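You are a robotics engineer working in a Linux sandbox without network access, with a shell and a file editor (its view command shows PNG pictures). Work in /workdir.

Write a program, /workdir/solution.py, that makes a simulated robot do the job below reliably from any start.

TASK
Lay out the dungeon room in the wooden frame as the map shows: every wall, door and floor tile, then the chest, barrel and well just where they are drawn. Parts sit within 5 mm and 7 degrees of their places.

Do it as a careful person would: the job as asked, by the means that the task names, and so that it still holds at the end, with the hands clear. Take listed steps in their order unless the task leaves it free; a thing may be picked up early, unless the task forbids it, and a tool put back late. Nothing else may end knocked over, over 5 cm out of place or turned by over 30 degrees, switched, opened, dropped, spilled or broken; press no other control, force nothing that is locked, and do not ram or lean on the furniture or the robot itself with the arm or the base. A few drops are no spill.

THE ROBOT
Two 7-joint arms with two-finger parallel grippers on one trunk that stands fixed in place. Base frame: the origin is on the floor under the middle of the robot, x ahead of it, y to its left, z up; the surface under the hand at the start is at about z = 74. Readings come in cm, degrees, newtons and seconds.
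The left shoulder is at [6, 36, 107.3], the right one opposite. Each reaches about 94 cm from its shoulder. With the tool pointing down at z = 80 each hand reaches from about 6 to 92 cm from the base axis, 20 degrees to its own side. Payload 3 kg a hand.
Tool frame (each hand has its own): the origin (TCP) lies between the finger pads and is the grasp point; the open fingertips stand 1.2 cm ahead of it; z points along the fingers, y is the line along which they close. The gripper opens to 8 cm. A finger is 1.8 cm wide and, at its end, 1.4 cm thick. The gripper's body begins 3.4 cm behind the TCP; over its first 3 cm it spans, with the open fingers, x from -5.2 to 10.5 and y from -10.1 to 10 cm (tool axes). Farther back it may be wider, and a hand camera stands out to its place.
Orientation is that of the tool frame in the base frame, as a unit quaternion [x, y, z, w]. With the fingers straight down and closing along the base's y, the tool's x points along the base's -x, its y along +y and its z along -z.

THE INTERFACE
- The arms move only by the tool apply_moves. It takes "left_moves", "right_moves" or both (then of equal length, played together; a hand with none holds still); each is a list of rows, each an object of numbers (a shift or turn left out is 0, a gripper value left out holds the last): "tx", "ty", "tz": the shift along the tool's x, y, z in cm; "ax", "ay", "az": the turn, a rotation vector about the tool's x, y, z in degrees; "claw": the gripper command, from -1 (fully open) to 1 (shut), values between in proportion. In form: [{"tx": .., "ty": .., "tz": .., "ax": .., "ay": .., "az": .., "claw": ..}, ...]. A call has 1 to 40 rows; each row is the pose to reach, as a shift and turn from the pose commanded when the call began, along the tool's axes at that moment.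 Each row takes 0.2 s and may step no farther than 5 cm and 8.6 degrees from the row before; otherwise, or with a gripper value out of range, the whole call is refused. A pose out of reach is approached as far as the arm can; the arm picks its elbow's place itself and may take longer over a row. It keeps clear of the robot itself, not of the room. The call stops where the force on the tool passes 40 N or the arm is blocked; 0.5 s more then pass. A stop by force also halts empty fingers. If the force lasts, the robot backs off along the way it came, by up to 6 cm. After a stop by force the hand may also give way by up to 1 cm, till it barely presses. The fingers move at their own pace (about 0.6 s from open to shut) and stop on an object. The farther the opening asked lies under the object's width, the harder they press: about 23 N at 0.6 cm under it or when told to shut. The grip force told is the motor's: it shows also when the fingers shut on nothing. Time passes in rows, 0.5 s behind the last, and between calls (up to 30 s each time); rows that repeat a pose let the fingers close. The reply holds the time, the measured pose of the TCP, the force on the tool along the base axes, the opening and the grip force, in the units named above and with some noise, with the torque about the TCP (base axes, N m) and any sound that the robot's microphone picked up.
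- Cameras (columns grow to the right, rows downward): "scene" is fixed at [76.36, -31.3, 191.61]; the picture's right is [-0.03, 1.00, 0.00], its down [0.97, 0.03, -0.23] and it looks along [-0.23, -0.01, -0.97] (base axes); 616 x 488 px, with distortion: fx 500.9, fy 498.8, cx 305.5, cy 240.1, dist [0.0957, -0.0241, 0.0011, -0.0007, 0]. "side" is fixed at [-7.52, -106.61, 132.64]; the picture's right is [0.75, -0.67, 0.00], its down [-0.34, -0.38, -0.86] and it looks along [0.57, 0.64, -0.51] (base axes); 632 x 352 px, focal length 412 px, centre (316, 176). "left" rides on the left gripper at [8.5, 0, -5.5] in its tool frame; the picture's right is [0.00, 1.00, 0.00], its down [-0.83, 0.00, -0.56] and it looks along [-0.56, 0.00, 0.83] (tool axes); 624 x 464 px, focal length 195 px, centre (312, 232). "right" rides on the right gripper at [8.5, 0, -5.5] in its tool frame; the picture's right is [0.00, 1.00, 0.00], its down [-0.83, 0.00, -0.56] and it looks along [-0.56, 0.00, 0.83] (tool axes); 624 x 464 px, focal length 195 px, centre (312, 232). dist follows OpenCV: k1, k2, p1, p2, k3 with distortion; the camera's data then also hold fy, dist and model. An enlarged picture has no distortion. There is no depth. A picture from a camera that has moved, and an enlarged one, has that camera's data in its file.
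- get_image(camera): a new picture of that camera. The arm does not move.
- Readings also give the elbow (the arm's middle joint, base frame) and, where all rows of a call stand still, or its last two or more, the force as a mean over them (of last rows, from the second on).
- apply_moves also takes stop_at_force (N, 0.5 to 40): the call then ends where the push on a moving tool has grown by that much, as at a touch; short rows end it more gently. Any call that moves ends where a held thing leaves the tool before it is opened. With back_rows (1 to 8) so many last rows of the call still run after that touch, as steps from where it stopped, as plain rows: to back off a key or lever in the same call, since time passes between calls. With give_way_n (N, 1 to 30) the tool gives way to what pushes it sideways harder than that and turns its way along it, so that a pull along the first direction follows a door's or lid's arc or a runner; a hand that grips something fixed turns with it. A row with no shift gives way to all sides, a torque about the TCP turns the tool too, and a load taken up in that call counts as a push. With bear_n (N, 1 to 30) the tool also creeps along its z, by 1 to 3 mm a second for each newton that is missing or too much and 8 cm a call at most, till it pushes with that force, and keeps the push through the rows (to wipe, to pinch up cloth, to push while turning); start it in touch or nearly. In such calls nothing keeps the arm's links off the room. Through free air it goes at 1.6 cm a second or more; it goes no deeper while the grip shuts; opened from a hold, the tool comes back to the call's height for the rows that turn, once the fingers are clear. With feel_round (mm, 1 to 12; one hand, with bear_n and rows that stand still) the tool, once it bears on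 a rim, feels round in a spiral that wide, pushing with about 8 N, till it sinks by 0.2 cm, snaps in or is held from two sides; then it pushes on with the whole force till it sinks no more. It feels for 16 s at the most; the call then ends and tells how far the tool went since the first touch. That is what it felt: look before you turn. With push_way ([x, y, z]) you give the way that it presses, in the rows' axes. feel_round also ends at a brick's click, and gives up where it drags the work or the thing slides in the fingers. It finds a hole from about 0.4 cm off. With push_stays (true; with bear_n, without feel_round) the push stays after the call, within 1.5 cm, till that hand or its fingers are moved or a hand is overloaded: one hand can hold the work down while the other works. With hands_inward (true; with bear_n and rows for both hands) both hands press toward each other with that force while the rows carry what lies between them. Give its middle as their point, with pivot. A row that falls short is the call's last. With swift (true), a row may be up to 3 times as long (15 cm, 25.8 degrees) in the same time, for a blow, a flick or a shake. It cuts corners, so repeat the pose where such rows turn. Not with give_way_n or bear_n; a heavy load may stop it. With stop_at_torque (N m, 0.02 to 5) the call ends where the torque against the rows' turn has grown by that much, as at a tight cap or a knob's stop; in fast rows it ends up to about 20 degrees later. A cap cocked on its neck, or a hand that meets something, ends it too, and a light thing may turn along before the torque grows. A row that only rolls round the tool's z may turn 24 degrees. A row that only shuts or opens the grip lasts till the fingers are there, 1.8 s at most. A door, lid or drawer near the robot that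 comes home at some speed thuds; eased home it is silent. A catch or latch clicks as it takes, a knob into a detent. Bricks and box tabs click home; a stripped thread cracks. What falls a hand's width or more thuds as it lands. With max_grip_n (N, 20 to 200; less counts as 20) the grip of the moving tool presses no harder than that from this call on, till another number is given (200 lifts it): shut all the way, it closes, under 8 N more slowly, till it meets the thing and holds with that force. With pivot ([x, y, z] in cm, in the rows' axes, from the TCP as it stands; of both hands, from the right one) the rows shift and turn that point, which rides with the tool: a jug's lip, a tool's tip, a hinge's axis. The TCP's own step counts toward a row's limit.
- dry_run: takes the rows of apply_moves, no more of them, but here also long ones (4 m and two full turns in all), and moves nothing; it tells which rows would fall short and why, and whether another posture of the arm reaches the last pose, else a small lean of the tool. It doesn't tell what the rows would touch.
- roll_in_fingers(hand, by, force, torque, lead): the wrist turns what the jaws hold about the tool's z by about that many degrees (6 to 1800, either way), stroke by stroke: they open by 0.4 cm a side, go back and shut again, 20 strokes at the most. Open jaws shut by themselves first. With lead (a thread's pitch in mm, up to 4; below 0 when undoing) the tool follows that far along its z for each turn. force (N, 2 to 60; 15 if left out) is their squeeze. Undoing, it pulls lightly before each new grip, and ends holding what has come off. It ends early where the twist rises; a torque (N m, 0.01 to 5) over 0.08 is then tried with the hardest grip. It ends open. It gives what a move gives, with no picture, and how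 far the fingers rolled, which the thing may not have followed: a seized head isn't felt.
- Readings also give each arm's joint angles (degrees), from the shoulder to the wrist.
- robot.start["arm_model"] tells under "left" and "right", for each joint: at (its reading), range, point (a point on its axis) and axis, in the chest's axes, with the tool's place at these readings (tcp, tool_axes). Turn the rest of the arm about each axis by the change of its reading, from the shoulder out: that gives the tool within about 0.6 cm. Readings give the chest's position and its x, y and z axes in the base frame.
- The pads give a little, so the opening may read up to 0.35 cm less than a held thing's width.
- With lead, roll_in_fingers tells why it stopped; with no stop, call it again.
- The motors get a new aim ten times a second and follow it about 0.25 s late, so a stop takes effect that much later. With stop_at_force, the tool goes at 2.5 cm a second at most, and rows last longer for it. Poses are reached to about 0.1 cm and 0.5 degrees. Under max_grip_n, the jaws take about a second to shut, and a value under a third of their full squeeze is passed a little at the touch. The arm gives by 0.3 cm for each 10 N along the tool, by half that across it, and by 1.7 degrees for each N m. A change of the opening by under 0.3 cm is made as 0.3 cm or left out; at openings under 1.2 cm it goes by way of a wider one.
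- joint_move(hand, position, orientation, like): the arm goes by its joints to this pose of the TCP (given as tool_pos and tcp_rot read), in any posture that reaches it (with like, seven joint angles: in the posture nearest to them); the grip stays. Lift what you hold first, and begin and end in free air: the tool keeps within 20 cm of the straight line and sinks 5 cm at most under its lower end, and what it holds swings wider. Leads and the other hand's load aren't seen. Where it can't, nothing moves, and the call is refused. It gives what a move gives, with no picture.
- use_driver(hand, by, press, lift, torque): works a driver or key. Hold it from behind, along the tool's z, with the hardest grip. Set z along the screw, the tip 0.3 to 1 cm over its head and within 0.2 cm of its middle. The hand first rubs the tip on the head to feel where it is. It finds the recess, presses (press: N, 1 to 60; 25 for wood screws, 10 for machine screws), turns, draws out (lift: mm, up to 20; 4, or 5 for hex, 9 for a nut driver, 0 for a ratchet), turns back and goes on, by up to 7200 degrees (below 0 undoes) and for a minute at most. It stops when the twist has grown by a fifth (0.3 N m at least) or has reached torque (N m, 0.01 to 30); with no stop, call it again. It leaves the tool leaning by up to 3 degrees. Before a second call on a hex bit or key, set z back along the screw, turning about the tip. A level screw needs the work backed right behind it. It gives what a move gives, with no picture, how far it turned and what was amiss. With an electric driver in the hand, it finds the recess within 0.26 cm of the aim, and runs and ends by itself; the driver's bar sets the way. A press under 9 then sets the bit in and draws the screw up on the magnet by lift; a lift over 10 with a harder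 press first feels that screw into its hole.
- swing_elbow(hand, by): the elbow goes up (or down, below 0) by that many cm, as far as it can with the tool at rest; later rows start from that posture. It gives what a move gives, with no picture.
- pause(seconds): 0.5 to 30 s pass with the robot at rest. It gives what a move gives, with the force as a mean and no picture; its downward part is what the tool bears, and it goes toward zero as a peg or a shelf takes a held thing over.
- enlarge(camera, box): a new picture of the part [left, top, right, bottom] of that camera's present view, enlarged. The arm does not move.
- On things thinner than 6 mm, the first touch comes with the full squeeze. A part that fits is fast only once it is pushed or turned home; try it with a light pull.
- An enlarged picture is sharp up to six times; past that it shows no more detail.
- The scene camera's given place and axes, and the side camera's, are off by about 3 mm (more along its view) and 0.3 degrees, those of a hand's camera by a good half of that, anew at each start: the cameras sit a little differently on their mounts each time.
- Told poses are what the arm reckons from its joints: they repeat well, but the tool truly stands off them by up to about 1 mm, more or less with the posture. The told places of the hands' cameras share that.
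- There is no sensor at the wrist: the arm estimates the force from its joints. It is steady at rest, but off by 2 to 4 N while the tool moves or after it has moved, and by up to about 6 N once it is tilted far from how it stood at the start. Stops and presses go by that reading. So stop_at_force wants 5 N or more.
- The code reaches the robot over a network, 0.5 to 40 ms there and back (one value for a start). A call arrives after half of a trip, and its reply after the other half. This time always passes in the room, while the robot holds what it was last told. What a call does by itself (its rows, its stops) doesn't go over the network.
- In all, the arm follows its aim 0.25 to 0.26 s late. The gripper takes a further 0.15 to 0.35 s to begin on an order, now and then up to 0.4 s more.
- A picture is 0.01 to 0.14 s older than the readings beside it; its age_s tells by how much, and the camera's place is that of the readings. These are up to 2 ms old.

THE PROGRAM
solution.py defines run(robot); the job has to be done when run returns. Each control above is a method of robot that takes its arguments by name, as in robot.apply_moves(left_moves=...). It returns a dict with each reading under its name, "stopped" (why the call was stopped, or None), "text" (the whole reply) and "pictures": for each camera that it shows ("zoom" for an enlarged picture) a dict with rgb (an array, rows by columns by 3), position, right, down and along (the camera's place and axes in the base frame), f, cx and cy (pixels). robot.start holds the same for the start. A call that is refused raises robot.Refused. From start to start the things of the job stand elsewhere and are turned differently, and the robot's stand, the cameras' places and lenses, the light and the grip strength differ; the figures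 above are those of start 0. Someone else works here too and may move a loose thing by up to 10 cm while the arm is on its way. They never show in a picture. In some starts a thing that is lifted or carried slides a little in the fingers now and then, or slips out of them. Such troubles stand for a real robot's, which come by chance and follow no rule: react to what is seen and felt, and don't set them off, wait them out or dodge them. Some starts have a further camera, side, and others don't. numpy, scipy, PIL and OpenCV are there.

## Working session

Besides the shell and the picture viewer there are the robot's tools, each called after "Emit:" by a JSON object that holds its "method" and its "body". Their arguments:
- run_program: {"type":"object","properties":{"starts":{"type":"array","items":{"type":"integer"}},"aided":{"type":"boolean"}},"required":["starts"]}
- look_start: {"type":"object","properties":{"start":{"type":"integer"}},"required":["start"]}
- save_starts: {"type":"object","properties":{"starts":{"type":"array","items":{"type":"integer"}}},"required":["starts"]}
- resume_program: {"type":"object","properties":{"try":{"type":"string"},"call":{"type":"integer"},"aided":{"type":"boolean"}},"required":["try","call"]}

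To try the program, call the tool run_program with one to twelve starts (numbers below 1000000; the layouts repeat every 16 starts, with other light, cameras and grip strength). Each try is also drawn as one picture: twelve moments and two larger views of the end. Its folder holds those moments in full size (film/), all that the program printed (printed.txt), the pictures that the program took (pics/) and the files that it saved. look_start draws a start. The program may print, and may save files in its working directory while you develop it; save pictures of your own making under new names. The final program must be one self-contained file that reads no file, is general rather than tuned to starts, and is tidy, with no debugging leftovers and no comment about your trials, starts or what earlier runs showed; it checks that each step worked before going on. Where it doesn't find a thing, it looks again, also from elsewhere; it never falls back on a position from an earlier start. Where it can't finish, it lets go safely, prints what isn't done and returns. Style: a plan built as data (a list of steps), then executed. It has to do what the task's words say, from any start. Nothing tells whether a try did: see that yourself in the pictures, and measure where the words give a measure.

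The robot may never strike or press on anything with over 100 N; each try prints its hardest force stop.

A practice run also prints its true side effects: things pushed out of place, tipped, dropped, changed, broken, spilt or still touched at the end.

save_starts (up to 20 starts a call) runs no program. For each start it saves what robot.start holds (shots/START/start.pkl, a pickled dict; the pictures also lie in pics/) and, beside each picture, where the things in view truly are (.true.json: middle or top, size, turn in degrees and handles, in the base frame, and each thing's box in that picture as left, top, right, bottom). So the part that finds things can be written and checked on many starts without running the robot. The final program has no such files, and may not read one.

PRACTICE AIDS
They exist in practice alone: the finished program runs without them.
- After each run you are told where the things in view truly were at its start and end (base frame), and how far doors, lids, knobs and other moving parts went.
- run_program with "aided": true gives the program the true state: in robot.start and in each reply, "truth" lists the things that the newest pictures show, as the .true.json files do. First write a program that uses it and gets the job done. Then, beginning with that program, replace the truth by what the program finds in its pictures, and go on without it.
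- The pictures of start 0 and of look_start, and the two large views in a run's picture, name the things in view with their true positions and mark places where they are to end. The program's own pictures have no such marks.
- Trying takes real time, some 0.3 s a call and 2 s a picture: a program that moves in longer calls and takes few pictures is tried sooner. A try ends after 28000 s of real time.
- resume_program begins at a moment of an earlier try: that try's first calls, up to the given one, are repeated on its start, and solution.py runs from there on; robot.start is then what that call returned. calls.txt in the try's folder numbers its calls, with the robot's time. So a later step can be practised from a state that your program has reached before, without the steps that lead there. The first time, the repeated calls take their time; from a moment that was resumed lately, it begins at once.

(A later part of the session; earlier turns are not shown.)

```bash
cd /workdir && cat src/h_scene.py src/i_moves.py
```

```text
# ---------------------------------------------------------------------------- the scene

class Scene:
    """What stands where, and what the hand would touch there."""

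    def __init__(self, frame, board):
        self.frame, self.board = Body(FRAME, frame, "frame"), Body(MAP, board, "map")
        self.loose, self.laid, self.lost = [], [], []

    @property
    def table(self):
        return self.frame.place[2] - FRAME_FLOOR

    @property
    def fixed(self):
        return [self.frame, self.board, *self.laid]

    @property
    def bodies(self):
        return self.fixed + self.loose

    def in_frame(self, place):
        return self.frame.pose @ upright(*place)

    def on_mat(self, piece):
        return abs(piece.bottom - self.table) < 0.02 and any(
            rest[2, :3] @ piece.pose[2, :3] > 0.9999 for rest in piece.form.rests)

    def astray(self):
        """The loose pieces that do not stand upright on the mat."""
        return [piece for piece in self.loose if tilt_of(piece.pose) > 1 or not self.on_mat(piece)]

    def lose(self, piece):
        """Note that the piece is somewhere about its pose, but no longer known to be there."""
        for pieces in (self.loose, self.laid, self.lost):
            if piece in pieces:
                pieces.remove(piece)
        if piece.kind:
            self.lost.append(piece)

    def known(self, view, others=()):
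        """1 where the view would show the mat if no loose piece but the others lay there."""
        hidden = cv2.dilate(view.cover(joined(body.solids for body in [*self.fixed, *others])), disc(2))
        return view.clear * view.over_mat * (1 - hidden)

    def recognise(self, views):
        """Find the pieces that stand on the mat anew."""
        astray = self.astray()
        masked = [(view, self.known(view, astray)) for view in views]
        found = recognise(masked, Hull(masked, MAT_LOW, MAT_HIGH, self.table))
        self.loose, self.lost = astray + found, []
        for piece in found:
            showing = [view for view in views if view.shows(piece.place)]
            piece.match = self.fit(piece, showing, (0.25, 0.15))
            piece.kind = kind_of(piece, showing, self.besides(piece) + self.laid + [self.board])

    def settled(self, piece):
        """The piece's pose, put exactly on the mat if it very nearly rests there."""
        pose = piece.pose
        if not piece.form.period:
            pose = pose @ upright(yaw=np.degrees(np.arctan2(-pose[2, 0], pose[2, 1])))
        rest = max(piece.form.rests, key=lambda rest: rest[2, :3] @ pose[2, :3])
        level = Body(piece.form, upright(yaw=yaw_of(pose @ inverse(rest))) @ rest)
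        level.pose = shifted(*(piece.middle - level.middle)[:2], self.table - level.bottom) @ level.pose
        fits = (tilt_of(pose @ inverse(rest)) < (7 if piece.kind not in PROPS else 20)
                and abs(level.middle[2] - piece.middle[2]) < 0.35
                and self.frame.gap_to(carried(level.pose, piece.form.probes)) > 0)
        return level.pose if fits else pose

    def best_guess(self, piece, relief, place):
        """How well the relief near the place shows a lost piece, and in which pose."""
        views = [(view, self.known(view, self.loose)) for view in relief.views]
        blank = [np.zeros(view.solid.shape, np.uint8) for view in relief.views]
        merits = [(-np.inf, None)]
        for guess, heap in relief.guesses(piece, self.bodies, place):
            guess.pose = self.settled(guess)
            if self.on_mat(guess):
                fit_piece(guess, views, (0.4, 0.2))
            merits.append((relief.merit(guess, heap, self.bodies) - 0.06 * len(piece.form.faces[0])
                           + explained(guess, views, blank) / GRAIN ** 2 / len(views), guess))
        return max(merits, key=first_item)

    def level_under(self, point):
        column = point - np.outer(np.arange(0, point[2] - self.table, 0.02), UP)
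        solid = np.min([body.gaps_to(column) for body in self.bodies], 0) < 0
        return column[solid, 2].max(initial=self.table)

    def colours(self, prop, views, place=None):
        others = [body for body in self.bodies if body is not prop]
        return Colours(prop, views, others, prop.place if place is None else place)

    def search_by_colour(self, prop, views, place):
        """How well the views show a lost prop near the place, and in which pose."""
        colours = self.colours(prop, views, place)
        guesses = joined(colours.guesses(spot, self.level_under(spot))
                         for spot in colours.spots(place, self.table))
        resting = sorted(((overlap + 0.015 * (tilt_of(pose) < 1) + 0.06 * prop.is_at(pose, 0.6, 0.3, 12), pose)
                          for overlap, pose in map(colours.fitted, guesses)), key=first_item)[-3:]
        leaning = [colours.fitted(pose, ANY_WAY) for _, pose in resting]
        return max(resting + [(overlap - 0.1, pose) for overlap, pose in leaning],
                   key=first_item, default=(0, None))

    def found(self, piece, pose):
        piece.pose, piece.inspected = pose, True
        self.lost.remove(piece)
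        self.loose.append(piece)

    def revise(self, relief, place):
        """Give up the poses that the relief contradicts, and find the lost pieces in it."""
        for piece in self.laid + self.loose:
            if length(piece.place - place) < 20 and relief.contradicts(piece):
                self.lose(piece)
        while props := [prop for prop in self.lost if prop.kind in PROPS]:
            overlap, pose, prop = max(((*self.search_by_colour(prop, relief.views, place), prop)
                                       for prop in props), key=first_item)
            if overlap < Colours.ALIKE:
                break
            self.found(prop, pose)
        while stones := [piece for piece in self.lost if piece.form not in (CHEST, BARREL)]:
            merit, guess, piece = max(((*self.best_guess(piece, relief, place), piece)
                                       for piece in stones), key=first_item)
            if merit < 0:
                break
            guess.pose = relief.right_way_up(guess)
            if tilt_of(guess.pose) < 1:
                piece.kind = kind_of(guess, relief.views, self.bodies[1:]) or piece.kind
            self.found(piece, guess.pose)
        for tile, pose in self.riders(relief):
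            self.lose(tile)
            self.found(tile, pose)

    def riders(self, relief):
        """The laid tiles that have one edge up on a neighbour, each with its pose."""
        top = self.frame.place[2] + PAVING
        points = relief.points[np.abs(relief.points[:, 2] - top - 0.4) < 1.0]
        over = points * (1, 1, 0) + (top + 0.6) * UP
        points = points[np.all([body.gaps_to(over) > 0.5 for body in self.bodies], 0)]
        tiles = [tile for tile in self.laid if tile.kind not in PROPS]
        paving = joined(points[tile.gaps_to(points * (1, 1, 0) + top * UP) < 0.2, 2] for tile in tiles)

        def rise(side):
            x, y, _ = carried(inverse(side), points).T
            strip = points[(np.abs(x - 1.4) < 0.9) & (np.abs(y) < 2.3), 2]
            return np.percentile(strip, 25) - np.median(paving) if len(strip) > 25 else 0

        tipped = shifted(0.25) @ about((-HALF, 0, 0), shifted(turn=(0, -np.degrees(PAVING / TILE), 0)))
        sides = [max((tile.pose @ upright(yaw=yaw) for yaw in range(0, 360, 90)), key=rise) for tile in tiles]
        return [(tile, side @ tipped @ inverse(side) @ tile.pose)
                for tile, side in zip(tiles, sides) if rise(side) > 0.38]

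    def besides(self, piece):
        return [other for other in self.loose if other is not piece]

    def fit(self, piece, views, reaches):
        usable = [(view, self.known(view, self.besides(piece))) for view in views]
        return fit_piece(piece, usable, reaches)

    def surprise(self, view, place):
        """A spot near the place where the view does not show what is thought to be there, or None."""
        scale = view.scale(place)
        expected = view.cover(joined(piece.solids for piece in self.loose))
        extra = (view.solid > 0.5) & (cv2.dilate(expected, disc(0.5 * scale)) == 0)
        missing = (view.solid < 0.5) & (cv2.erode(expected, disc(0.4 * scale)) > 0)
        wrong = np.uint8((extra | missing) & (self.known(view) > 0))
        for blob in blobs(cv2.morphologyEx(wrong, cv2.MORPH_OPEN, disc(0.2 * scale)), 20):
            spot = view.on_level(np.argwhere(blob).mean(0)[::-1], self.table + 1)
            if length(spot - place) < 20 and blob.sum() > 0.8 * view.scale(spot) ** 2:
                return spot
        return None

    def blockers(self, bodies, margin=0.0, ignore=None):
        """The loose pieces that any of the bodies touches; None if one touches something fixed.

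        A positive margin asks for that much room at least; a negative one forgives that much.
        """
        def room(usual):
            return max(usual, margin) if margin > 0 else usual + margin

        fixed = [(self.board, 0.5), (self.frame, 0.1)] + [(piece, 0.2) for piece in self.laid]
        for body in bodies:
            if body.edges[:, 2].min() < self.table + room(0.12):
                return None
            if any(body.touches(other, room(usual)) for other, usual in fixed):
                return None
        return [piece for piece in self.besides(ignore)
                if any(body.touches(piece, room(0.35)) for body in bodies)]

    def free_spots(self, piece, arm):
        """Places on the mat with room for the hand around them, the best first."""
        radii, bearings = lattice(spaced(33, 70, 3), spaced(-60, 60, 4)).T
        spots = np.array([arm.around(radius, bearing, self.table) for radius, bearing in zip(radii, bearings)])
        bodies = [self.frame, self.board, *self.besides(piece)]
        room = np.min([body.gaps_to(spots + UP) for body in bodies], 0)
        for place in piece.former:
            room = np.minimum(room, 5 + length(spots - place) / 2)
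        merit = np.minimum(room, 11.0) - 0.08 * length(spots - piece.place)
        if tilt_of(piece.pose) > 5:     # the hand has to lean to stand it up, now or at the next move
            merit += np.minimum(room, 18.0) / 2 - np.maximum(np.abs(radii - 53) - 5, 0) / 2
        at_edge = (spots[:, 0] < MAT_LOW[0] + 10) | (spots[:, 1] < MAT_LOW[1] + 14) | (spots[:, 1] > MAT_HIGH[1] - 14)
        merit[at_edge | (room < 5) | (length(spots - piece.place) < 5)] = -np.inf
        return spots[spread_out(spots, merit, 8, 3)]


class Terrain:
    """The height of everything on the table, as a map in which all things are a little wider."""

    LOW, HIGH, STEP, COARSE = np.array([0.0, -120.0]), np.array([114.0, 48.0]), 0.25, 6
    NEIGHBOURS = [(1, 0), (0, 1), (1, 1), (1, -1), (2, 1), (1, 2), (2, -1), (1, -2)]

    def __init__(self, bodies, floor, wider=0.75):
        heights = np.full(((self.HIGH - self.LOW) / self.STEP).astype(int), floor, np.float32)
        points = np.vstack([carried(body.pose, body.form.shell) for body in bodies])
        np.maximum.at(heights, self.cells(points, heights.shape), points[:, 2].astype(np.float32))
        self.heights = cv2.erode(cv2.dilate(heights, disc(3)), disc(3 - wider / self.STEP))

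    def cells(self, points, shape):
        return tuple(np.clip(np.round((points[..., axis] - self.LOW[axis]) / self.STEP).astype(int),
                             0, shape[axis] - 1) for axis in (0, 1))

    def room_under(self, points):
        """The least room under a set of points, or under each of several sets."""
        return (points[..., 2] - self.heights[self.cells(points, self.heights.shape)]).min(-1)

    def track(self, ends, level, hand_over, arm):
        """A smooth line over the table between two points, around what rises above the level.

        What travels is about a tile wide at the bottom, and a hand wide from hand_over up.
        """
        step = self.STEP * self.COARSE
        coarse = self.heights[::self.COARSE, ::self.COARSE]
        climb = np.maximum(cv2.dilate(coarse, disc(3)), cv2.dilate(coarse, disc(7)) - hand_over) - level
        places = self.LOW + step * lattice(*map(np.arange, coarse.shape))
        radii = length(places - arm.shoulder[:2])
        costs = (1 + 0.8 * np.maximum(climb.ravel(), 0) + 2 * np.maximum(np.abs(radii - 52) - 20, 0)
                 + 3 * np.maximum(MAT_LOW[0] + 8 - places[:, 0], 0))
        nodes = np.arange(coarse.size).reshape(coarse.shape)[:-2, 2:-2].ravel()
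        onward = nodes + np.dot(self.NEIGHBOURS, (coarse.shape[1], 1))[:, None]
        weights = length(self.NEIGHBOURS)[:, None] * (costs[nodes] + costs[onward])
        graph = coo_matrix((weights.ravel(), (np.tile(nodes, len(onward)), onward.ravel())),
                           (coarse.size,) * 2)
        first, last = (length(places - end[:2]).argmin() for end in ends)
        before = dijkstra(graph, False, last, return_predecessors=True)[1]
        chain = [first]
        while before[chain[-1]] >= 0:
            chain.append(before[chain[-1]])
        line = np.vstack([ends[0][:2], places[chain[1:-1]], ends[1][:2]])
        line[1:-1] = (line[:-2] + 2 * line[1:-1] + line[2:]) / 4
        return line


# ---------------------------------------------------------------------------- choosing moves

HEADROOM = 1.3              # between what travels and what it passes
MOST_TILT = 62              # of a hand that holds a piece
DRAG = 8.0                  # how far a finger draws a piece that cannot be taken
BLOCKER_COST = 6.0          # of setting a piece aside, against the costs of grasps and ways


@dataclass
class Way:
    """The poses through which a piece is brought down; it is let go at the last."""
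    poses: list
    cost: float = 0.0
    outward: np.ndarray = None  # for a way into the frame: away from the tiles that it meets,
    level: float = None         # and the height at which the piece comes to rest

    @property
    def precise(self):
        """Whether it needs a hand that points down and holds the piece squarely."""
        return self.outward is not None

    def hands(self, grasp_pose):
        return [pose @ grasp_pose for pose in self.poses]


@dataclass
class Move:
    piece: Body
    grasp: Grasp
    way: Way
    blockers: list


@dataclass
class Drag:
    """The shut fingers press on a piece in this pose, and draw it by this shift."""
    piece: Body
    hand: np.ndarray
    shift: np.ndarray
    blockers: list


def hand_tilt(pose):
    return 180 - tilt_of(pose)


def hands(poses, opening):
    return [Body(hand_form(round(opening, 1)), pose) for pose in poses]


class Planner:
    """Finds grasps and routes that are in reach and touch nothing."""

    def __init__(self, scene, arm):
        self.scene, self.arm = scene, arm
        self.setbacks = Counter()       # how often an approach to a piece has led to trouble,
        self.setback_poses = []         # and where the hand was to take the piece each time

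    def note_setback(self, move, hand):
        self.setbacks[move.piece, move.grasp.approach] += 1
        self.setback_poses.append(hand)

    def in_vain(self, hand):
        """Whether taking from about this pose has led to trouble time and again."""
        offsets = [inverse(hand) @ pose for pose in self.setback_poses]
        return sum(length(offset[:3, 3]) < 2.5 and length(turn_of(offset)) < 20 for offset in offsets) >= 3

    def backed_off(self, hand):
        """The pose from which the hand looks at a piece before it comes straight in."""
        rise = max(self.scene.table + WALL_TOP + HEADROOM + 1.8 - hand[2, 3], 3.0)
        return hand @ shifted(z=-min(rise / -hand[2, 2], 10.0))

    def blockers_of_taking(self, piece, grasp, in_sight):
        hand = piece.pose @ grasp.before
        above = self.backed_off(hand)
        if self.arm.leeway(above) < 0 or self.in_vain(hand) or hands([hand], grasp.opening)[0].touches(piece, 0.15):
            return None
        poses = self.arm.path(hand, [above], 3.0) + [hand, raised(hand, 2.5)]
        return self.scene.blockers(hands(poses, grasp.opening) + [Body(SIGHT, hand)] * in_sight, ignore=piece)

    def blockers_of_putting(self, piece, grasp_pose, width, way, margin=0.0):
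        poses = way.hands(grasp_pose)
        if min(map(self.arm.leeway, poses)) < 5 * margin:
            return None
        poses.append(raised(poses[-1], 2.0))
        return self.scene.blockers(hands(poses, width + 2 * PLAY), margin, piece)

    def allows(self, hold, way):
        """Whether the hand, as it really holds the piece, can go down the way."""
        return self.blockers_of_putting(hold.piece, hold.hand, hold.grasp.width, way, -0.25) == []

    def strain(self, hand, most_tilt):
        """How awkward a pose is for the arm; infinite if it will not do."""
        if hand_tilt(hand) > most_tilt or (leeway := self.arm.leeway(hand)) < 0:
            return np.inf
        return hand_tilt(hand) / 10 + max(1 - leeway / 5, 0)

    def best_move(self, pieces, ways, grasps=None):
        """The easiest way to bring one of the pieces down one of the ways, or None."""
        if not ways:
            return None
        most_tilt = 24 if ways[0].precise else MOST_TILT
        takings = [(length(piece.place - ways[0].poses[-1][:3, 3]) / 25 + grasp.cost
                    + self.strain(piece.pose @ grasp.before, most_tilt)
                    + 2 * max(self.setbacks[piece, grasp.approach] - 1, 0), piece, grasp)
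                   for piece in pieces for grasp in (piece.form.grasps if grasps is None else grasps)
                   if grasp.square or not ways[0].precise]
        best, least = None, np.inf
        for cost, piece, grasp in sorted(takings, key=first_item):
            if cost >= least:
                break
            hand = piece.pose @ grasp.before
            before = self.blockers_of_taking(piece, grasp, ways[0].precise)
            if before is None:
                continue
            puttings = [(cost + way.cost + self.strain(end, most_tilt)
                         + abs(self.arm.yaw(end) - self.arm.yaw(hand)) / 400, way)
                        for way in ways for end in way.hands(grasp.pose)[-1:]]
            for total, way in sorted(puttings, key=first_item):
                if total + BLOCKER_COST * len(before) >= least:
                    break
                after = self.blockers_of_putting(piece, grasp.pose, grasp.width, way)
                blockers = list(dict.fromkeys(before + (after or [])))
                total += BLOCKER_COST * len(blockers)
                if after is not None and total < least:
                    if not self.arm.reaches(self.backed_off(hand), hand):
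                        break
                    best, least = Move(piece, grasp, way, blockers), total
        return best

    def ways_aside(self, piece, landing=np.eye(4)):
        """Ways to put the piece on a free spot of the mat, upright or as the landing has it."""
        period = piece.form.period or 60 if tilt_of(landing) < 1 else 360
        return [Way([upright(*spot + rise * UP, yaw) @ landing for rise in (HEADROOM + 0.5, 0.0)],
                    rank / 2)
                for rank, spot in enumerate(self.scene.free_spots(piece, self.arm))
                for yaw in range(0, period, 30)]

    def grasps_between(self, piece, landing):
        """Grasps that suit a piece both as it lies and as it is to land, whichever way up that is."""
        form, poses = piece.form, [raised(landing, self.scene.table), piece.pose]
        terrain, grasps = Terrain(self.scene.fixed, self.scene.table, wider=0.25), []
        for (axis, zone), side, angle in itertools.product(form.zones, (-1, 1), np.arange(0, 360, 7.5)):
            closing, across = side * np.eye(3)[axis], np.eye(3)[axis - 1]
            turn = shifted(turn=angle * closing)
            turn[:3, :3] = turn[:3, :3] @ np.column_stack([across, closing, np.cross(across, closing)])
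            if max(hand_tilt(pose @ turn) for pose in poses) > MOST_TILT:
                continue
            width = np.ptp(zone[:, axis])
            tips = lattice(*([span.mean()] if index == axis else spaced(span[0] - 1.2, span[1] + 1.2, 0.2)
                             for index, span in enumerate(zone.T)))
            pads = tips[:, None] + carried(turn, PAD)
            area = ((pads > zone[0]) & (pads < zone[1])).all(-1).sum(1) * PAD_STEP ** 2
            cost = 3 * np.maximum(1.6 - area, 0) + 0.3 * length(tips - 1.5 * turn[:3, 2] - form.middle)
            fit = area >= (0.3 if form.period else 0.7)     # a round thing is squeezed out
            hand = carried(turn @ shifted(z=-TIP), hand_form(round(width + 2 * PLAY, 1)).edges)
            for pose in poses:
                points = hand @ pose[:3, :3].T
                low = points[points[:, 2] < WALL_TOP + 0.5]
                fit[fit] = terrain.room_under(carried(pose, tips[fit])[:, None] + low) > 0.2
            grasps += [Grasp(shifted(*tips[index]) @ turn @ shifted(z=-TIP), width, cost[index])
                       for index in spread_out(tips, np.where(fit, -cost, -np.inf), 0.9, 8)]
        return grasps

    def move_aside(self, piece):
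        """The easiest move of the piece to a free spot, as near to upright as can be; or None."""
        is_round = not piece.form.period
        if is_round and abs(piece.pose[2, 2]) > 0.99:       # the fingers fit best along the walls
            x, y, _ = self.scene.frame.pose[:3, 0] @ piece.pose[:3, :3]
            piece.pose = piece.pose @ upright(yaw=np.degrees(np.arctan2(y, x)))
        if tilt_of(piece.pose) < 5 and (move := self.best_move([piece], self.ways_aside(piece))):
            return move
        for landing in landings(piece):
            grasps = self.grasps_between(piece, landing)
            if is_round:                                    # the shutting fingers turn it into line
                grasps = [Grasp(about(piece.form.middle, shifted(turn=twist * piece.pose[2, :3])) @ grasp.pose,
                                grasp.width, grasp.cost + abs(twist) / 3)
                          for grasp in grasps for twist in (0, -6, 6, -12, 12, -18, 18)]
            if grasps and (move := self.best_move([piece], self.ways_aside(piece, landing), grasps)):
                return move
        return None

    def met_by_dragging(self, piece, body, shift, margin):
        """The blockers of the piece, or of the hand on it, while it is drawn by this shift."""
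        return self.scene.blockers([Body(body.form, shifted(*shift * part + 0.6 * UP) @ body.pose)
                                    for part in (0.25, 0.5, 0.75, 1.0)], margin, piece)

    def drag(self, piece):
        """The easiest way to draw a piece that cannot be taken into the open, or None."""
        def gain(shift):
            end = (top + shift)[None]
            room = min(body.gap_to(end) for body in (scene.frame, scene.board))
            from_walls = min((body.gap_to(end + 3 * UP) for body in scene.laid), default=5)
            return min(room, 12) + min(from_walls, 5) + min(self.arm.leeway(hand_pose(end[0])), 5)

        scene, points, middle = self.scene, carried(piece.pose, piece.form.faces[0]), piece.bounds.mean(0)
        top = np.r_[middle[:2], points[length((points - middle)[:, :2]) < 0.7, 2].max(initial=middle[2])]
        peaks = points[spread_out(points * (1, 1, 0), points[:, 2], 2.5, 3)]
        shifts = sorted((far * upright(yaw=yaw)[:3, 0] for far in (DRAG, DRAG / 2) for yaw in range(0, 360, 30)),
                        key=gain, reverse=True)
        for margin in (-0.1, -0.6):         # if need be, it scrapes along what it lies against
            free = [(shift, met) for shift in shifts
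                    if (met := self.met_by_dragging(piece, piece, shift, margin)) is not None]
            if free:
                return next(filter(None, (self.drag_at(piece, spot, free[:3]) for spot in (top, *peaks))), None)
        return None

    def drag_at(self, piece, spot, shifts):
        """The easiest drag with the fingers on this spot, by one of the (shift, blockers), or None."""
        def touching(yaw, lean, skew):
            hand = hand_pose((0, 0, 0), yaw, lean) @ shifted(turn=(skew, 0, 0))
            tips = carried(hand, np.vstack([corners(pad) for pad in finger_boxes(0)[:2]]))
            return shifted(*spot - tips[tips[:, 2] < tips[:, 2].min() + 0.2].mean(0)) @ hand

        arm, points = self.arm, carried(piece.pose, piece.form.faces[0])
        poses = itertools.starmap(touching, lattice(spaced(0, 355, 5), spaced(-60, 60, 7.5), spaced(-24, 24, 8)))
        best, least = None, np.inf
        for cost, hand in sorted(((self.strain(hand, 65), hand) for hand in poses), key=first_item):
            if cost >= least:
                break
            above = self.backed_off(hand)
            way_in = hands([raised(hand, 0.3)] + arm.path(hand, [above], 2.0), 0)
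            before = self.scene.blockers(way_in, ignore=piece)
            if before is None or arm.leeway(above) < 0 or min(body.gap_to(points) for body in way_in) < 0.1:
                continue
            for rank, (shift, met) in enumerate(shifts):
                after = self.met_by_dragging(piece, way_in[0], shift, -0.1)
                blockers = list(dict.fromkeys(before + met + (after or [])))
                total = cost + rank + BLOCKER_COST * len(blockers)
                if after is not None and total < least and arm.reaches(above, hand):
                    best, least = Drag(piece, hand, shift, blockers), total
        return best

    def is_free(self, pose, margin):
        return self.arm.leeway(pose) > 0 and self.scene.blockers(hands([pose], WIDE_OPEN), margin) == []

    def route(self, goal, opening, load=None):
        """The poses that lead to the goal, or None. A load goes low, and around tall things."""
        arm, scene, start = self.arm, self.scene, self.arm.pose
        terrain = Terrain(scene.bodies, scene.table + (0.0 if load else WALL_TOP))
        points, middle = hand_form(round(opening, 1)).shell, np.zeros(3)
        if load:
            held = inverse(start) @ load.pose
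            points = np.vstack([points, carried(held, load.form.shell)])
            middle = carried(held, load.form.bounds.mean(0))
        bottom, end = min(((carried(pose, points)[:, 2].min(), pose) for pose in (start, goal)),
                          key=first_item)
        line = terrain.track([carried(start, middle), carried(goal, middle)], bottom - HEADROOM,
                             end[2, 3] + 3.4 - bottom, arm)
        along = np.r_[0, np.cumsum(length(np.diff(line, axis=0)) + 1e-6)]
        steps = max(along[-1] / (2.2 if load else 4.0), length(arm.angles(goal) - arm.angles(start)) / 7.5)
        parts = spaced(0, 1, 1 / max(steps, 1))
        places = np.column_stack([np.interp(parts * along[-1], along, axis) for axis in line.T])
        poses = [shifted(*place - carried(pose, middle)[:2]) @ pose
                 for place, pose in zip(places, arm.between(start, goal, parts))]
        leeway = min(arm.leeway(start), arm.leeway(goal), 0)
        for _ in range(3):
            poses[1:-1] = [arm.within_reach(pose, leeway) for pose in poses[1:-1]]
            heights = np.array([pose[2, 3] for pose in poses])
            needed = heights + [HEADROOM - terrain.room_under(carried(pose, points)) for pose in poses]
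            heights = np.maximum(heights, grey_closing(maximum_filter1d(needed, 3), 4, mode="nearest"))
            poses = [at_height(pose, z) for pose, z in zip(poses, heights)]
            if min(map(arm.leeway, poses)) > leeway - 1.0:
                return [poses[0], *poses, poses[-1], goal]
        return None


def landings(piece):
    """How a piece may be put on the mat, the best first: upright, on its side if it is upside down,
    tipped so that it falls into one of these, or as it lies now."""
    def tipped(rest):
        body, turns = Body(piece.form, rest), [rest]
        for angle, (x, y) in itertools.product((15, 30, 45), ((1, 0), (-1, 0), (0, 1), (0, -1))):
            to_edge = ((body.edges - body.middle) @ (x, y, 0)).max()
            if angle < np.degrees(np.arctan2(to_edge, body.middle[2])) - 13:
                turns.append(shifted(turn=(-angle * y, angle * x, 0)) @ rest)
        return turns

    rests, turns = piece.form.rests, tipped(np.eye(4))
    if tilt_of(piece.pose) > 110:
        turns += sorted(joined(tipped(rest) for rest in rests if abs(tilt_of(rest) - 90) < 1),
                        key=lambda turn: round(abs(tilt_of(turn) - 90)))
    if tilt_of(piece.pose) > 45:
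        turns.append(max(rests, key=lambda rest: rest[2, :3] @ piece.pose[2, :3]))
    bodies = [Body(piece.form, turn) for turn in turns]
    return [shifted(*-body.middle[:2], -body.bottom) @ body.pose for body in bodies]
```

```bash
cd /workdir && cat src/j_plan.py src/k_work.py
```

```text
# ---------------------------------------------------------------------------- the plan

PITCH = TILE - 0.02         # tiles are laid edge to edge about the middle of the frame
FINGER_ROOM = 2.2           # the last floor tile is set down this far out, then pushed home
IN_PLACE = (0.38, 0.3, 5.5)  # how far off its place a piece may seem: sideways, upward, turned


class Step:
    patience = 10               # how often it is tried before the job is given up


@dataclass(frozen=True)
class Recover(Step):
    """Empty the hand and look closely wherever something went wrong."""
    patience = 30

    def __str__(self):
        return "recovering"


@dataclass(frozen=True)
class Survey(Step):
    """Find the pieces on the mat."""
    patience = 4

    def __str__(self):
        return "finding the pieces"


@dataclass(frozen=True)
class Tidy(Step):
    """Stand the pieces that have fallen on the mat again."""
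    patience = 16

    def __str__(self):
        return "picking up what fell"


@dataclass(frozen=True)
class KeepInReach(Step):
    """Move a prop if the finished walls would stand in the way of taking it."""
    kind: str

    def __str__(self):
        return f"keeping the {self.kind} in reach"


@dataclass(frozen=True)
class Lay(Step):
    """Put a piece of this kind at (x, y, z, yaw) of the frame."""
    kind: str
    place: tuple
    outward: tuple = (0, 0)     # from where a tile comes up against those before it
    aside: tuple = (0.0, 0.0)   # how far off its place it is set down, to be pushed from there

    def __str__(self):
        return f"the {self.kind} at ({self.place[0]:.1f}, {self.place[1]:.1f})"


@dataclass(frozen=True)
class Push(Step):
    """Slide a floor tile home if it lies off its place or rides on a neighbour."""
    lay: Lay

    def __str__(self):
        return f"pushing {self.lay} home"


@dataclass(frozen=True)
class Check(Step):
    """Look over all that has been laid so far."""
    what: str

    def __str__(self):
        return f"checking {self.what}"


def tile_at(drawing, row, column, aside=(0.0, 0.0)):
    """The step that lays the tile of one cell."""
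    middle = np.array([row, column]) - (CELLS - 1) / 2
    border = np.where(np.abs(middle) > CELLS / 2 - 1, np.sign(middle), 0)
    door = (row, column) in drawing.doors
    facing = np.degrees(np.arctan2(border[1], border[0]))
    if border.all():
        kind, yaw = "door corner" if door else "corner", facing - 135
    elif border.any():
        kind, yaw = "door" if door else "wall", facing - 90
    else:
        kind, yaw = "grate" if (row, column) in drawing.grates else "flagstone", 0.0
    return Lay(kind, (*middle * PITCH, 0.0, yaw), tuple(np.sign(middle)), aside)


def build_plan(drawing):
    """Floor first, while the fingers still fit beside it; then sides, corners and props."""
    floor = [(2, 2), (2, 1), (1, 2), (1, 1, (0.0, -FINGER_ROOM))]
    sides = [(3, 1), (3, 2), (2, 0), (1, 0), (2, 3), (1, 3), (0, 1), (0, 2)]
    corner_cells = [(3, 0), (3, 3), (0, 0), (0, 3)]
    return [Recover(), Survey(), Tidy(),
            *joined((lay, Push(lay)) for lay in (tile_at(drawing, *cell) for cell in floor)),
            Check("the floor"),
            *(KeepInReach(kind) for kind in PROPS),
            *(tile_at(drawing, *cell) for cell in sides + corner_cells),
            Check("the walls"),
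            *(Lay(kind, (x, y, PAVING, yaw)) for kind in PROPS for x, y, yaw in [drawing.props[kind]]),
            Check("the room")]


def ways_in(step, scene):
    """The ways to bring a piece into the frame: from outside, low, and against its neighbours."""
    def out(pose, offset):
        return shifted(*scene.frame.pose[:3, :2] @ offset) @ pose

    def tipped(pose, rise, angle):
        return raised(pose, rise) @ about((0, -HALF, 0), shifted(turn=(angle, 0, 0)))

    form, outward = FORMS[step.kind], np.array(step.outward, float)
    offsets = [(2.0, 2.0), (0.45, 2.0), (2.0, 0.45)] if form in (STRAIGHT, CORNER) else []
    ways = []
    for turn in range(0, 360, form.period or 90):
        place = out(scene.in_frame(step.place), step.aside) @ upright(yaw=turn)
        if form is STRAIGHT:
            # Tipped inward, its floor meets the tiles inside while its wall still clears the rim.
            ends = [(tipped(place, 0.5, max(angle, 5)), tipped(place, 0, angle), angle / 4)
                    for angle in (0, 2.5, 5, 8)]
        else:
            # A corner skims the rim, so that its floor pushes its neighbours instead of landing on them.
            ends = [(raised(place, RIM + 0.07 if form is CORNER else 0.35), place, 0.0)]
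        for (low, last, cost), offset in itertools.product(
                ends, offsets + [(0.45, 0.45), (0.45, 0.0), (0.0, 0.45), (0.0, 0.0)]):
            far = out(at_height(low, place[2, 3] + RIM + HEADROOM + 0.1), outward * offset)
            near = out(low, outward * np.minimum(offset, 0.45))
            inner = carried(near, form.probes + 0.3 * np.sign(form.probes) * (1, 1, 0))
            if all(piece.gap_to(inner) > -0.12 for piece in scene.laid):
                ways.append(Way([far, near, low, last], cost + (4 - sum(offset)) / 5 + 2 * offset.count(0),
                                out(np.eye(4), outward)[:3, 3], place[2, 3]))
    return ways


# ---------------------------------------------------------------------------- looking and handling

def orient(arm, eye):
    """Find and measure the frame and the map. Returns the scene and what the map shows."""
    def look_from(pose, points=None):
        if stopped := arm.move(pose):
            raise Stuck(stopped)
        arm.square_elbow()
        return eye.look(points)

    for x, y in ((48, -36), (50, -22), (48, -50), (56, -36)):
        views = [look_from(hand_pose((x, y, TABLE_ABOUT + 28)))]
        frame = find_frame(views[0])
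        if frame is not None:
            break
    else:
        raise Stuck("the frame was not found")
    rim = carried(frame, corners(grown(FRAME.blocks[0], 0.8)))
    for yaw, x, lean in ((-90, 0, 0), (0, -4, -28), (0, 0, 0), (90, 0, 0), (180, 0, 0)):
        views.append(look_from(frame @ hand_pose((x, 0, 14), yaw, lean), rim))
    for x, y, z in ((-5, 6, 29), (-9, 0, 27), (-7, 14, 27), (-7, -8, 30)):
        views.append(look_from(frame @ hand_pose((x, y, z), 0, 40)))
        frame, eye.correction, misfit = calibrate(views, frame)
        board = find_board(views[-1])
        if board is not None and misfit < 0.6:
            view = eye.look(carried(board, PLAN_CORNERS * 1.15))
            board = find_board(view)
            if board is not None and (drawing := read_map(view, board)):
                return Scene(frame, board), drawing
    raise Stuck("the map could not be read")


@dataclass
class Hold:
    """A piece in the fingers."""
    piece: Body
    grasp: Grasp
    hand: np.ndarray        # the hand's pose in the piece's axes, as last seen
    skin: Skin = None


class Worker:
    """Looks at pieces and handles them, and keeps the scene up to date."""

    # Where the hand looks over the mat from: radius and bearing from the shoulder, turn and lean.
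    LOOKOUTS = ([(34, bearing, 0, 0) for bearing in (-56, -28, 0, 28, 56)]
                + [(52, bearing, 0, 0) for bearing in (48, 18, -18, -48)]
                + [(64, -36, 0, 0), (64, 32, 0, 0)]
                + [(74, bearing, 180, -18) for bearing in (35, 17, -20, -38)])

    def __init__(self, arm, eye, scene):
        self.arm, self.eye, self.scene = arm, eye, scene
        self.planner = Planner(scene, arm)
        self.hold = None

    def lost(self, piece, what):
        """Note that the piece has to be looked for. Returns the trouble to raise."""
        self.scene.lose(piece)
        return Trouble(f"the {piece.kind} {what}", piece.middle)

    # ---- moving

    def feel(self):
        """Keep the held piece with the hand, and notice when it is gone."""
        if hold := self.hold:
            hold.piece.pose = self.arm.pose @ inverse(hold.hand)
            if self.arm.opening < hold.grasp.width - 0.65 or self.arm.dropped:
                self.hold = None
                raise self.lost(hold.piece, "slipped out of the fingers")

    def press(self, *goals, **options):
        """Move where a stop is no trouble. Returns why it stopped early, or None."""
        stopped = self.arm.move(*goals, **options)
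        self.feel()
        return stopped

    def move(self, *goals, **options):
        if stopped := self.press(*goals, **options):
            raise Trouble(stopped, self.arm.pose[:3, 3])

    def route(self, goal, opening=None):
        poses = self.planner.route(goal, max(self.arm.opening, opening or 0), self.hold and self.hold.piece)
        if poses is None:
            raise Trouble("there is no free way for the hand")
        return poses

    def go(self, goal, opening=None):
        if not self.hold:
            self.unwind()
        self.move(*self.route(goal, opening), opening=opening, step=2.8 if self.hold else 4.5)
        self.arm.square_elbow()
        self.feel()

    def unwind(self):
        """If the arm has wound up, bring it back to an easy posture, high over the table."""
        if self.arm.wound:
            self.press(*self.route(self.arm.home))
            if length((self.arm.pose - self.arm.home)[:3, 3]) < 12:
                self.arm.unwind()
                self.feel()

    def rise(self):
        """Go straight up till the fingers are over the walls."""
        clear = self.scene.table + FRAME_FLOOR + WALL_TOP + TIP + 0.8
        if self.arm.pose[2, 3] < clear:
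            self.move(at_height(self.arm.pose, clear), step=1.5)

    # ---- looking

    def look_from(self, poses, points=None):
        """A view from the first of these poses that the hand can get to, or None."""
        for pose in poses:
            if self.planner.is_free(pose, 2.5) and self.planner.route(pose, WIDE_OPEN):
                self.go(pose, WIDE_OPEN)
                return self.eye.look(points)
        return None

    def close_up(self, piece, margin=1.0):
        return self.eye.look(carried(piece.pose, corners(grown(piece.form.bounds, margin))))

    def look_over_mat(self, shift):
        arm, table = self.arm, self.scene.table
        views = [self.look_from(hand_pose(arm.around(radius - back, bearing + shift, table + z),
                                          bearing + shift + turn, lean)
                                for back, z in ((0, 26), (4, 30)))
                 for radius, bearing, turn, lean in self.LOOKOUTS]
        return [view for view in views if view]

    def look_at_faces(self, piece, side):
        """A view in which a face of the piece's wall shows, or None."""
        return self.look_from(piece.pose @ upright(yaw=side * yaw) @ hand_pose((x, 0, 13), 0, lean)
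                              for x, lean in ((-1, 0), (2, -15), (-6, 20), (7, -35))
                              for yaw in (90, 60, -90, -120))

    def inspect(self, place):
        """Measure the heights around a place from three sides, and revise the scene by them."""
        arm, relief = self.arm, Relief(self.scene.table)
        bearing = arm.bearing(place)
        radius = np.clip(length((place - arm.shoulder)[:2]), 34, 70)
        turns = sorted((-90, 20, 130), reverse=bool(arm.roll(arm.pose) > 0))
        for turn in turns:
            first = self.look_from(hand_pose(arm.around(radius - back, bearing, relief.table + 16 + up),
                                             bearing + turn)
                                   for back, up in ((0, 0), (3, 1), (6, 2), (10, 4), (15, 6)))
            if first:
                middle, views = arm.pose, [first]
                for x, y in ((-1.0, 1.75), (-1.0, -1.75), (2.0, 0.0)):
                    self.move(middle @ shifted(x, y))
                    views.append(self.eye.look())
                relief.add(views)
        if relief.views:
            self.scene.revise(relief, place)

    def confirm(self, piece, view):
        """See that the piece, and those by it, stand as they are thought to."""
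        scene, before = self.scene, piece.pose
        if scene.fit(piece, [view], (0.5, 0.25, 0.15)) < 0.55:
            piece.pose = before
            if not piece.inspected:
                raise self.lost(piece, "is not where it was seen")
        elif not piece.inspected and (spot := scene.surprise(view, piece.place)) is not None:
            piece.inspected = True
            raise Trouble(f"something by the {piece.kind} has moved", spot)

    def look_at_held(self):
        view = self.close_up(self.hold.piece)
        self.feel()
        return view

    def shifted_too_far(self):
        self.press(self.arm.pose)
        return Trouble(f"the {self.hold.piece.kind} has shifted too far in the fingers")

    def watch(self):
        """See how the held tile lies in the fingers now."""
        hold, view = self.hold, self.look_at_held()
        pose, likeness = hold.skin.find(view, hold.piece, *Skin.IN_FINGERS)
        if likeness < Skin.ALIKE:
            raise self.shifted_too_far()
        hold.piece.pose, hold.hand = pose, inverse(pose) @ view.hand

    def find_again(self, piece, skin, motions):
        """See where a piece that was let go or pushed lies now."""
        pose, likeness = skin.find(self.close_up(piece), piece, *motions)
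        if likeness < Skin.ALIKE:
            raise self.lost(piece, "is not where it was left")
        piece.pose = pose

    # ---- handling

    def take(self, piece, grasp):
        arm, scene = self.arm, self.scene
        self.go(self.planner.backed_off(piece.pose @ grasp.before), grasp.opening)
        if scene.on_mat(piece):
            self.confirm(piece, self.eye.look())
        piece.inspected, hand = False, piece.pose @ grasp.before
        above = self.planner.backed_off(hand)
        if not (stopped := arm.move(above, above, hand, stop_at_force=10)):
            arm.grip(0)
        if stopped or not -0.45 < arm.opening - grasp.width < 0.35:
            arm.grip(grasp.opening)
            arm.move(above, step=1.5)
            raise self.lost(piece, "was not between the fingers")
        scene.loose.remove(piece)
        piece.former.append(piece.place)
        self.hold = Hold(piece, grasp, grasp.pose)
        if not grasp.square:
            self.feel()

    def memorise(self):
        """Measure the piece that was just gripped on the mat, and note how it looks."""
        hold = self.hold
        view = self.close_up(hold.piece)
        if self.scene.fit(hold.piece, [view], (0.4, 0.2, 0.1)) < 0.55:
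            self.let_go()
            raise self.lost(hold.piece, "is not gripped as planned")
        hold.hand, hold.skin = inverse(hold.piece.pose) @ view.hand, Skin(view, hold.piece)

    def let_go(self):
        hold, self.hold = self.hold, None
        self.scene.loose.append(hold.piece)
        self.arm.grip(min(hold.grasp.width + 0.8, WIDE_OPEN))
        self.rise()

    def seat(self, way, bias):
        """Bring the held piece down a way into the frame. Returns whether it sits at the end."""
        hold = self.hold
        self.watch()
        if length(turn_of(inverse(hold.grasp.pose) @ hold.hand)) > 20 or not self.planner.allows(hold, way):
            raise self.shifted_too_far()
        far, near, low, last = (shifted(*bias * way.outward) @ pose for pose in way.hands(hold.hand))
        self.press(far, far, near, near, low, low, last, raised(last, -0.08), step=0.3, stop_at_force=9)
        self.watch()
        return hold.piece.is_at(way.poses[-1], 0.3, 0.22, 4.0)

    def put_tile(self, way):
        """Set the held tile into the frame, let it go and see that it stays."""
        hold, piece = self.hold, self.hold.piece
        self.memorise()
        self.go(way.hands(hold.hand)[0])
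        for bias in (0.03, 0.13, -0.07, 0.2):
            if self.seat(way, bias):
                break
            far = way.hands(hold.hand)[0]
            self.move(*[at_height(self.arm.pose, far[2, 3])] * 2, far, step=0.5)
        else:
            raise Trouble(f"the {piece.kind} does not go down", piece.place)
        self.let_go()
        piece.pose = upright(*piece.place[:2], way.level, yaw_of(piece.pose))
        self.find_again(piece, hold.skin, Skin.LET_GO)

    def put_prop(self, way):
        """Stand the held prop in the room, let it go and see where it stays."""
        hold, prop = self.hold, self.hold.piece
        self.memorise()
        above, *_, last = way.hands(hold.hand)
        self.go(above)
        colours = self.scene.colours(prop, [self.look_at_held()])
        if colours.overlap(prop.pose, colours.views) < Colours.ALIKE <= colours.fitted(prop.pose)[0]:
            raise self.shifted_too_far()
        self.press(above, above, raised(last, -0.08), step=0.3, stop_at_force=9)
        self.let_go()
        prop.pose = way.poses[-1]
        overlap, prop.pose = self.scene.colours(prop, [self.close_up(prop, 2.0)]).fitted(prop.pose)
        if overlap < Colours.ALIKE or not prop.is_at(way.poses[-1], *IN_PLACE):
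            raise self.lost(prop, "does not stand where it was left")

    def put_down(self, way):
        """Lower the held piece onto the mat, let it go and see how it stands."""
        piece, (above, last) = self.hold.piece, way.hands(self.hold.hand)
        self.go(above)
        self.press(raised(last, -0.3), step=0.25, stop_at_force=8)
        self.let_go()
        piece.pose = way.poses[-1]
        if tilt_of(piece.pose) > 1:
            raise self.lost(piece, "is let go on its edge or side")
        self.confirm(piece, self.close_up(piece, 2.5))

    def carry_out(self, move):
        hand = move.piece.pose @ move.grasp.before
        try:
            self.take(move.piece, move.grasp)
            put_in = self.put_prop if move.piece.kind in PROPS else self.put_tile
            (put_in if move.way.precise else self.put_down)(move.way)
        except Trouble:
            self.planner.note_setback(move, hand)
            raise

    def set_aside(self, piece):
        """Carry the piece to a free spot, else drag it; or first move what is in the way of that."""
        blocked = []
        while blocked.count(piece) < 2:
            move = piece not in blocked and self.planner.move_aside(piece) or self.planner.drag(piece)
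            if not move:
                break
            if not move.blockers:
                return self.drag(move) if isinstance(move, Drag) else self.carry_out(move)
            blocked.append(piece)
            piece = move.blockers[0]
        raise self.lost(piece, "cannot be taken where it lies")

    def drag(self, drag):
        piece, before = drag.piece, drag.piece.middle
        self.go(self.planner.backed_off(drag.hand), 0)
        if self.scene.on_mat(piece):
            self.confirm(piece, self.eye.look())
        hand = shifted(*piece.middle - before) @ drag.hand
        above = self.planner.backed_off(hand)
        self.move(above, above, raised(hand, 0.6), stop_at_force=10)
        self.press(raised(hand, -0.6), step=0.1, stop_at_force=6)
        hand = raised(self.arm.pose, -0.12)
        self.press(hand, hand, shifted(*drag.shift) @ hand, step=0.4, stop_at_force=20)
        piece.pose = shifted(*(self.arm.pose - hand)[:2, 3]) @ piece.pose
        self.move(raised(self.arm.pose, 0.6), self.planner.backed_off(self.arm.pose), step=1.0)
        raise self.lost(piece, "was dragged, as it could not be taken where it lay")

    def lay_down(self):
        """Put the held piece on a free spot of the mat, as near to upright as the hand allows."""
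        self.unwind()
        piece = self.hold.piece
        for landing in landings(piece):
            ways = sorted(self.planner.ways_aside(piece, landing),
                          key=lambda way: way.cost + length(turn_of(inverse(piece.pose) @ way.poses[0])) / 90)
            for way in ways:
                poses = way.hands(self.hold.hand)
                if (hand_tilt(poses[0]) < MOST_TILT and self.planner.allows(self.hold, way)
                        and self.planner.route(poses[0], self.arm.opening, piece) and self.arm.reaches(*poses)):
                    return self.put_down(way)
        self.put_down_here()
        raise self.lost(piece, "found no room on the mat")

    def put_down_here(self):
        """Lower the held piece till it meets something, and let it go."""
        self.press(raised(self.arm.pose, self.scene.table - self.hold.piece.bottom),
                   step=0.25, stop_at_force=6)
        self.let_go()

    def push(self, tile, goal):
        """Slide a floor tile with the fingertips, along the side on which it is farthest off.

        One that rides on a neighbour is pushed off it, by its raised edge and from over the walls.
        One that the fingers cannot get behind is taken out again.
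        """
        if not (rides := tilt_of(tile.pose) > 5):
            tile.pose = upright(*tile.place[:2], goal[2, 3], yaw_of(tile.pose))
        miss, askew = goal[:3, 3] - tile.place, wrapped(yaw_of(inverse(goal) @ tile.pose), 90)
        direction = max((side * goal[:3, axis] for axis in (0, 1) for side in (-1, 1)),
                        key=(tile.pose[:3, 2] if rides else miss).dot)
        height, run_up, beyond = (1.45, 1.2, 0.3) if rides else (0.25, 0.6 + abs(askew) / 25, 0.0)
        ahead, shift = direction * (HALF + FINGER_WIDTH / 2), direction * (direction @ miss + beyond)
        tips = tile.place - ahead + (miss[2] + height + TIP) * UP
        for turn in (0, 180):
            yaw = np.degrees(np.arctan2(direction[1], direction[0])) + turn
            start, end = hand_pose(tips - run_up * direction, yaw), hand_pose(tips + shift, yaw)
            blockers = self.scene.blockers(hands([start], 1.5), -0.1)
            if blockers is not None and self.arm.leeway(start) > 0:
                break
        else:
            self.scene.lose(tile)
            self.scene.found(tile, tile.pose)
            blockers = [tile]
        if blockers:
            return self.set_aside(blockers[0])
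        self.go(raised(start, 3.0), 1.5)
        skin = Skin(self.close_up(tile), tile)
        self.move(start, stop_at_force=10)
        self.press(end, step=0.25, stop_at_force=10)
        reached, back = self.arm.pose[:3, 3] + ahead, shifted(*-0.4 * direction) @ self.arm.pose
        self.move(back, back, raised(back, 3.0), step=1.0)
        tile.pose = upright(*(tile.place + shift)[:2], goal[2, 3], yaw_of(tile.pose) - askew)
        if rides:
            raise Trouble(f"the {tile.kind} rode on its neighbour", tile.place)
        self.find_again(tile, skin, Skin.SLID)
        # Whatever it looks like, the tile cannot lie where the fingers have been.
        tile.pose = shifted(*direction * max(direction @ (reached - tile.place), 0)) @ tile.pose
```

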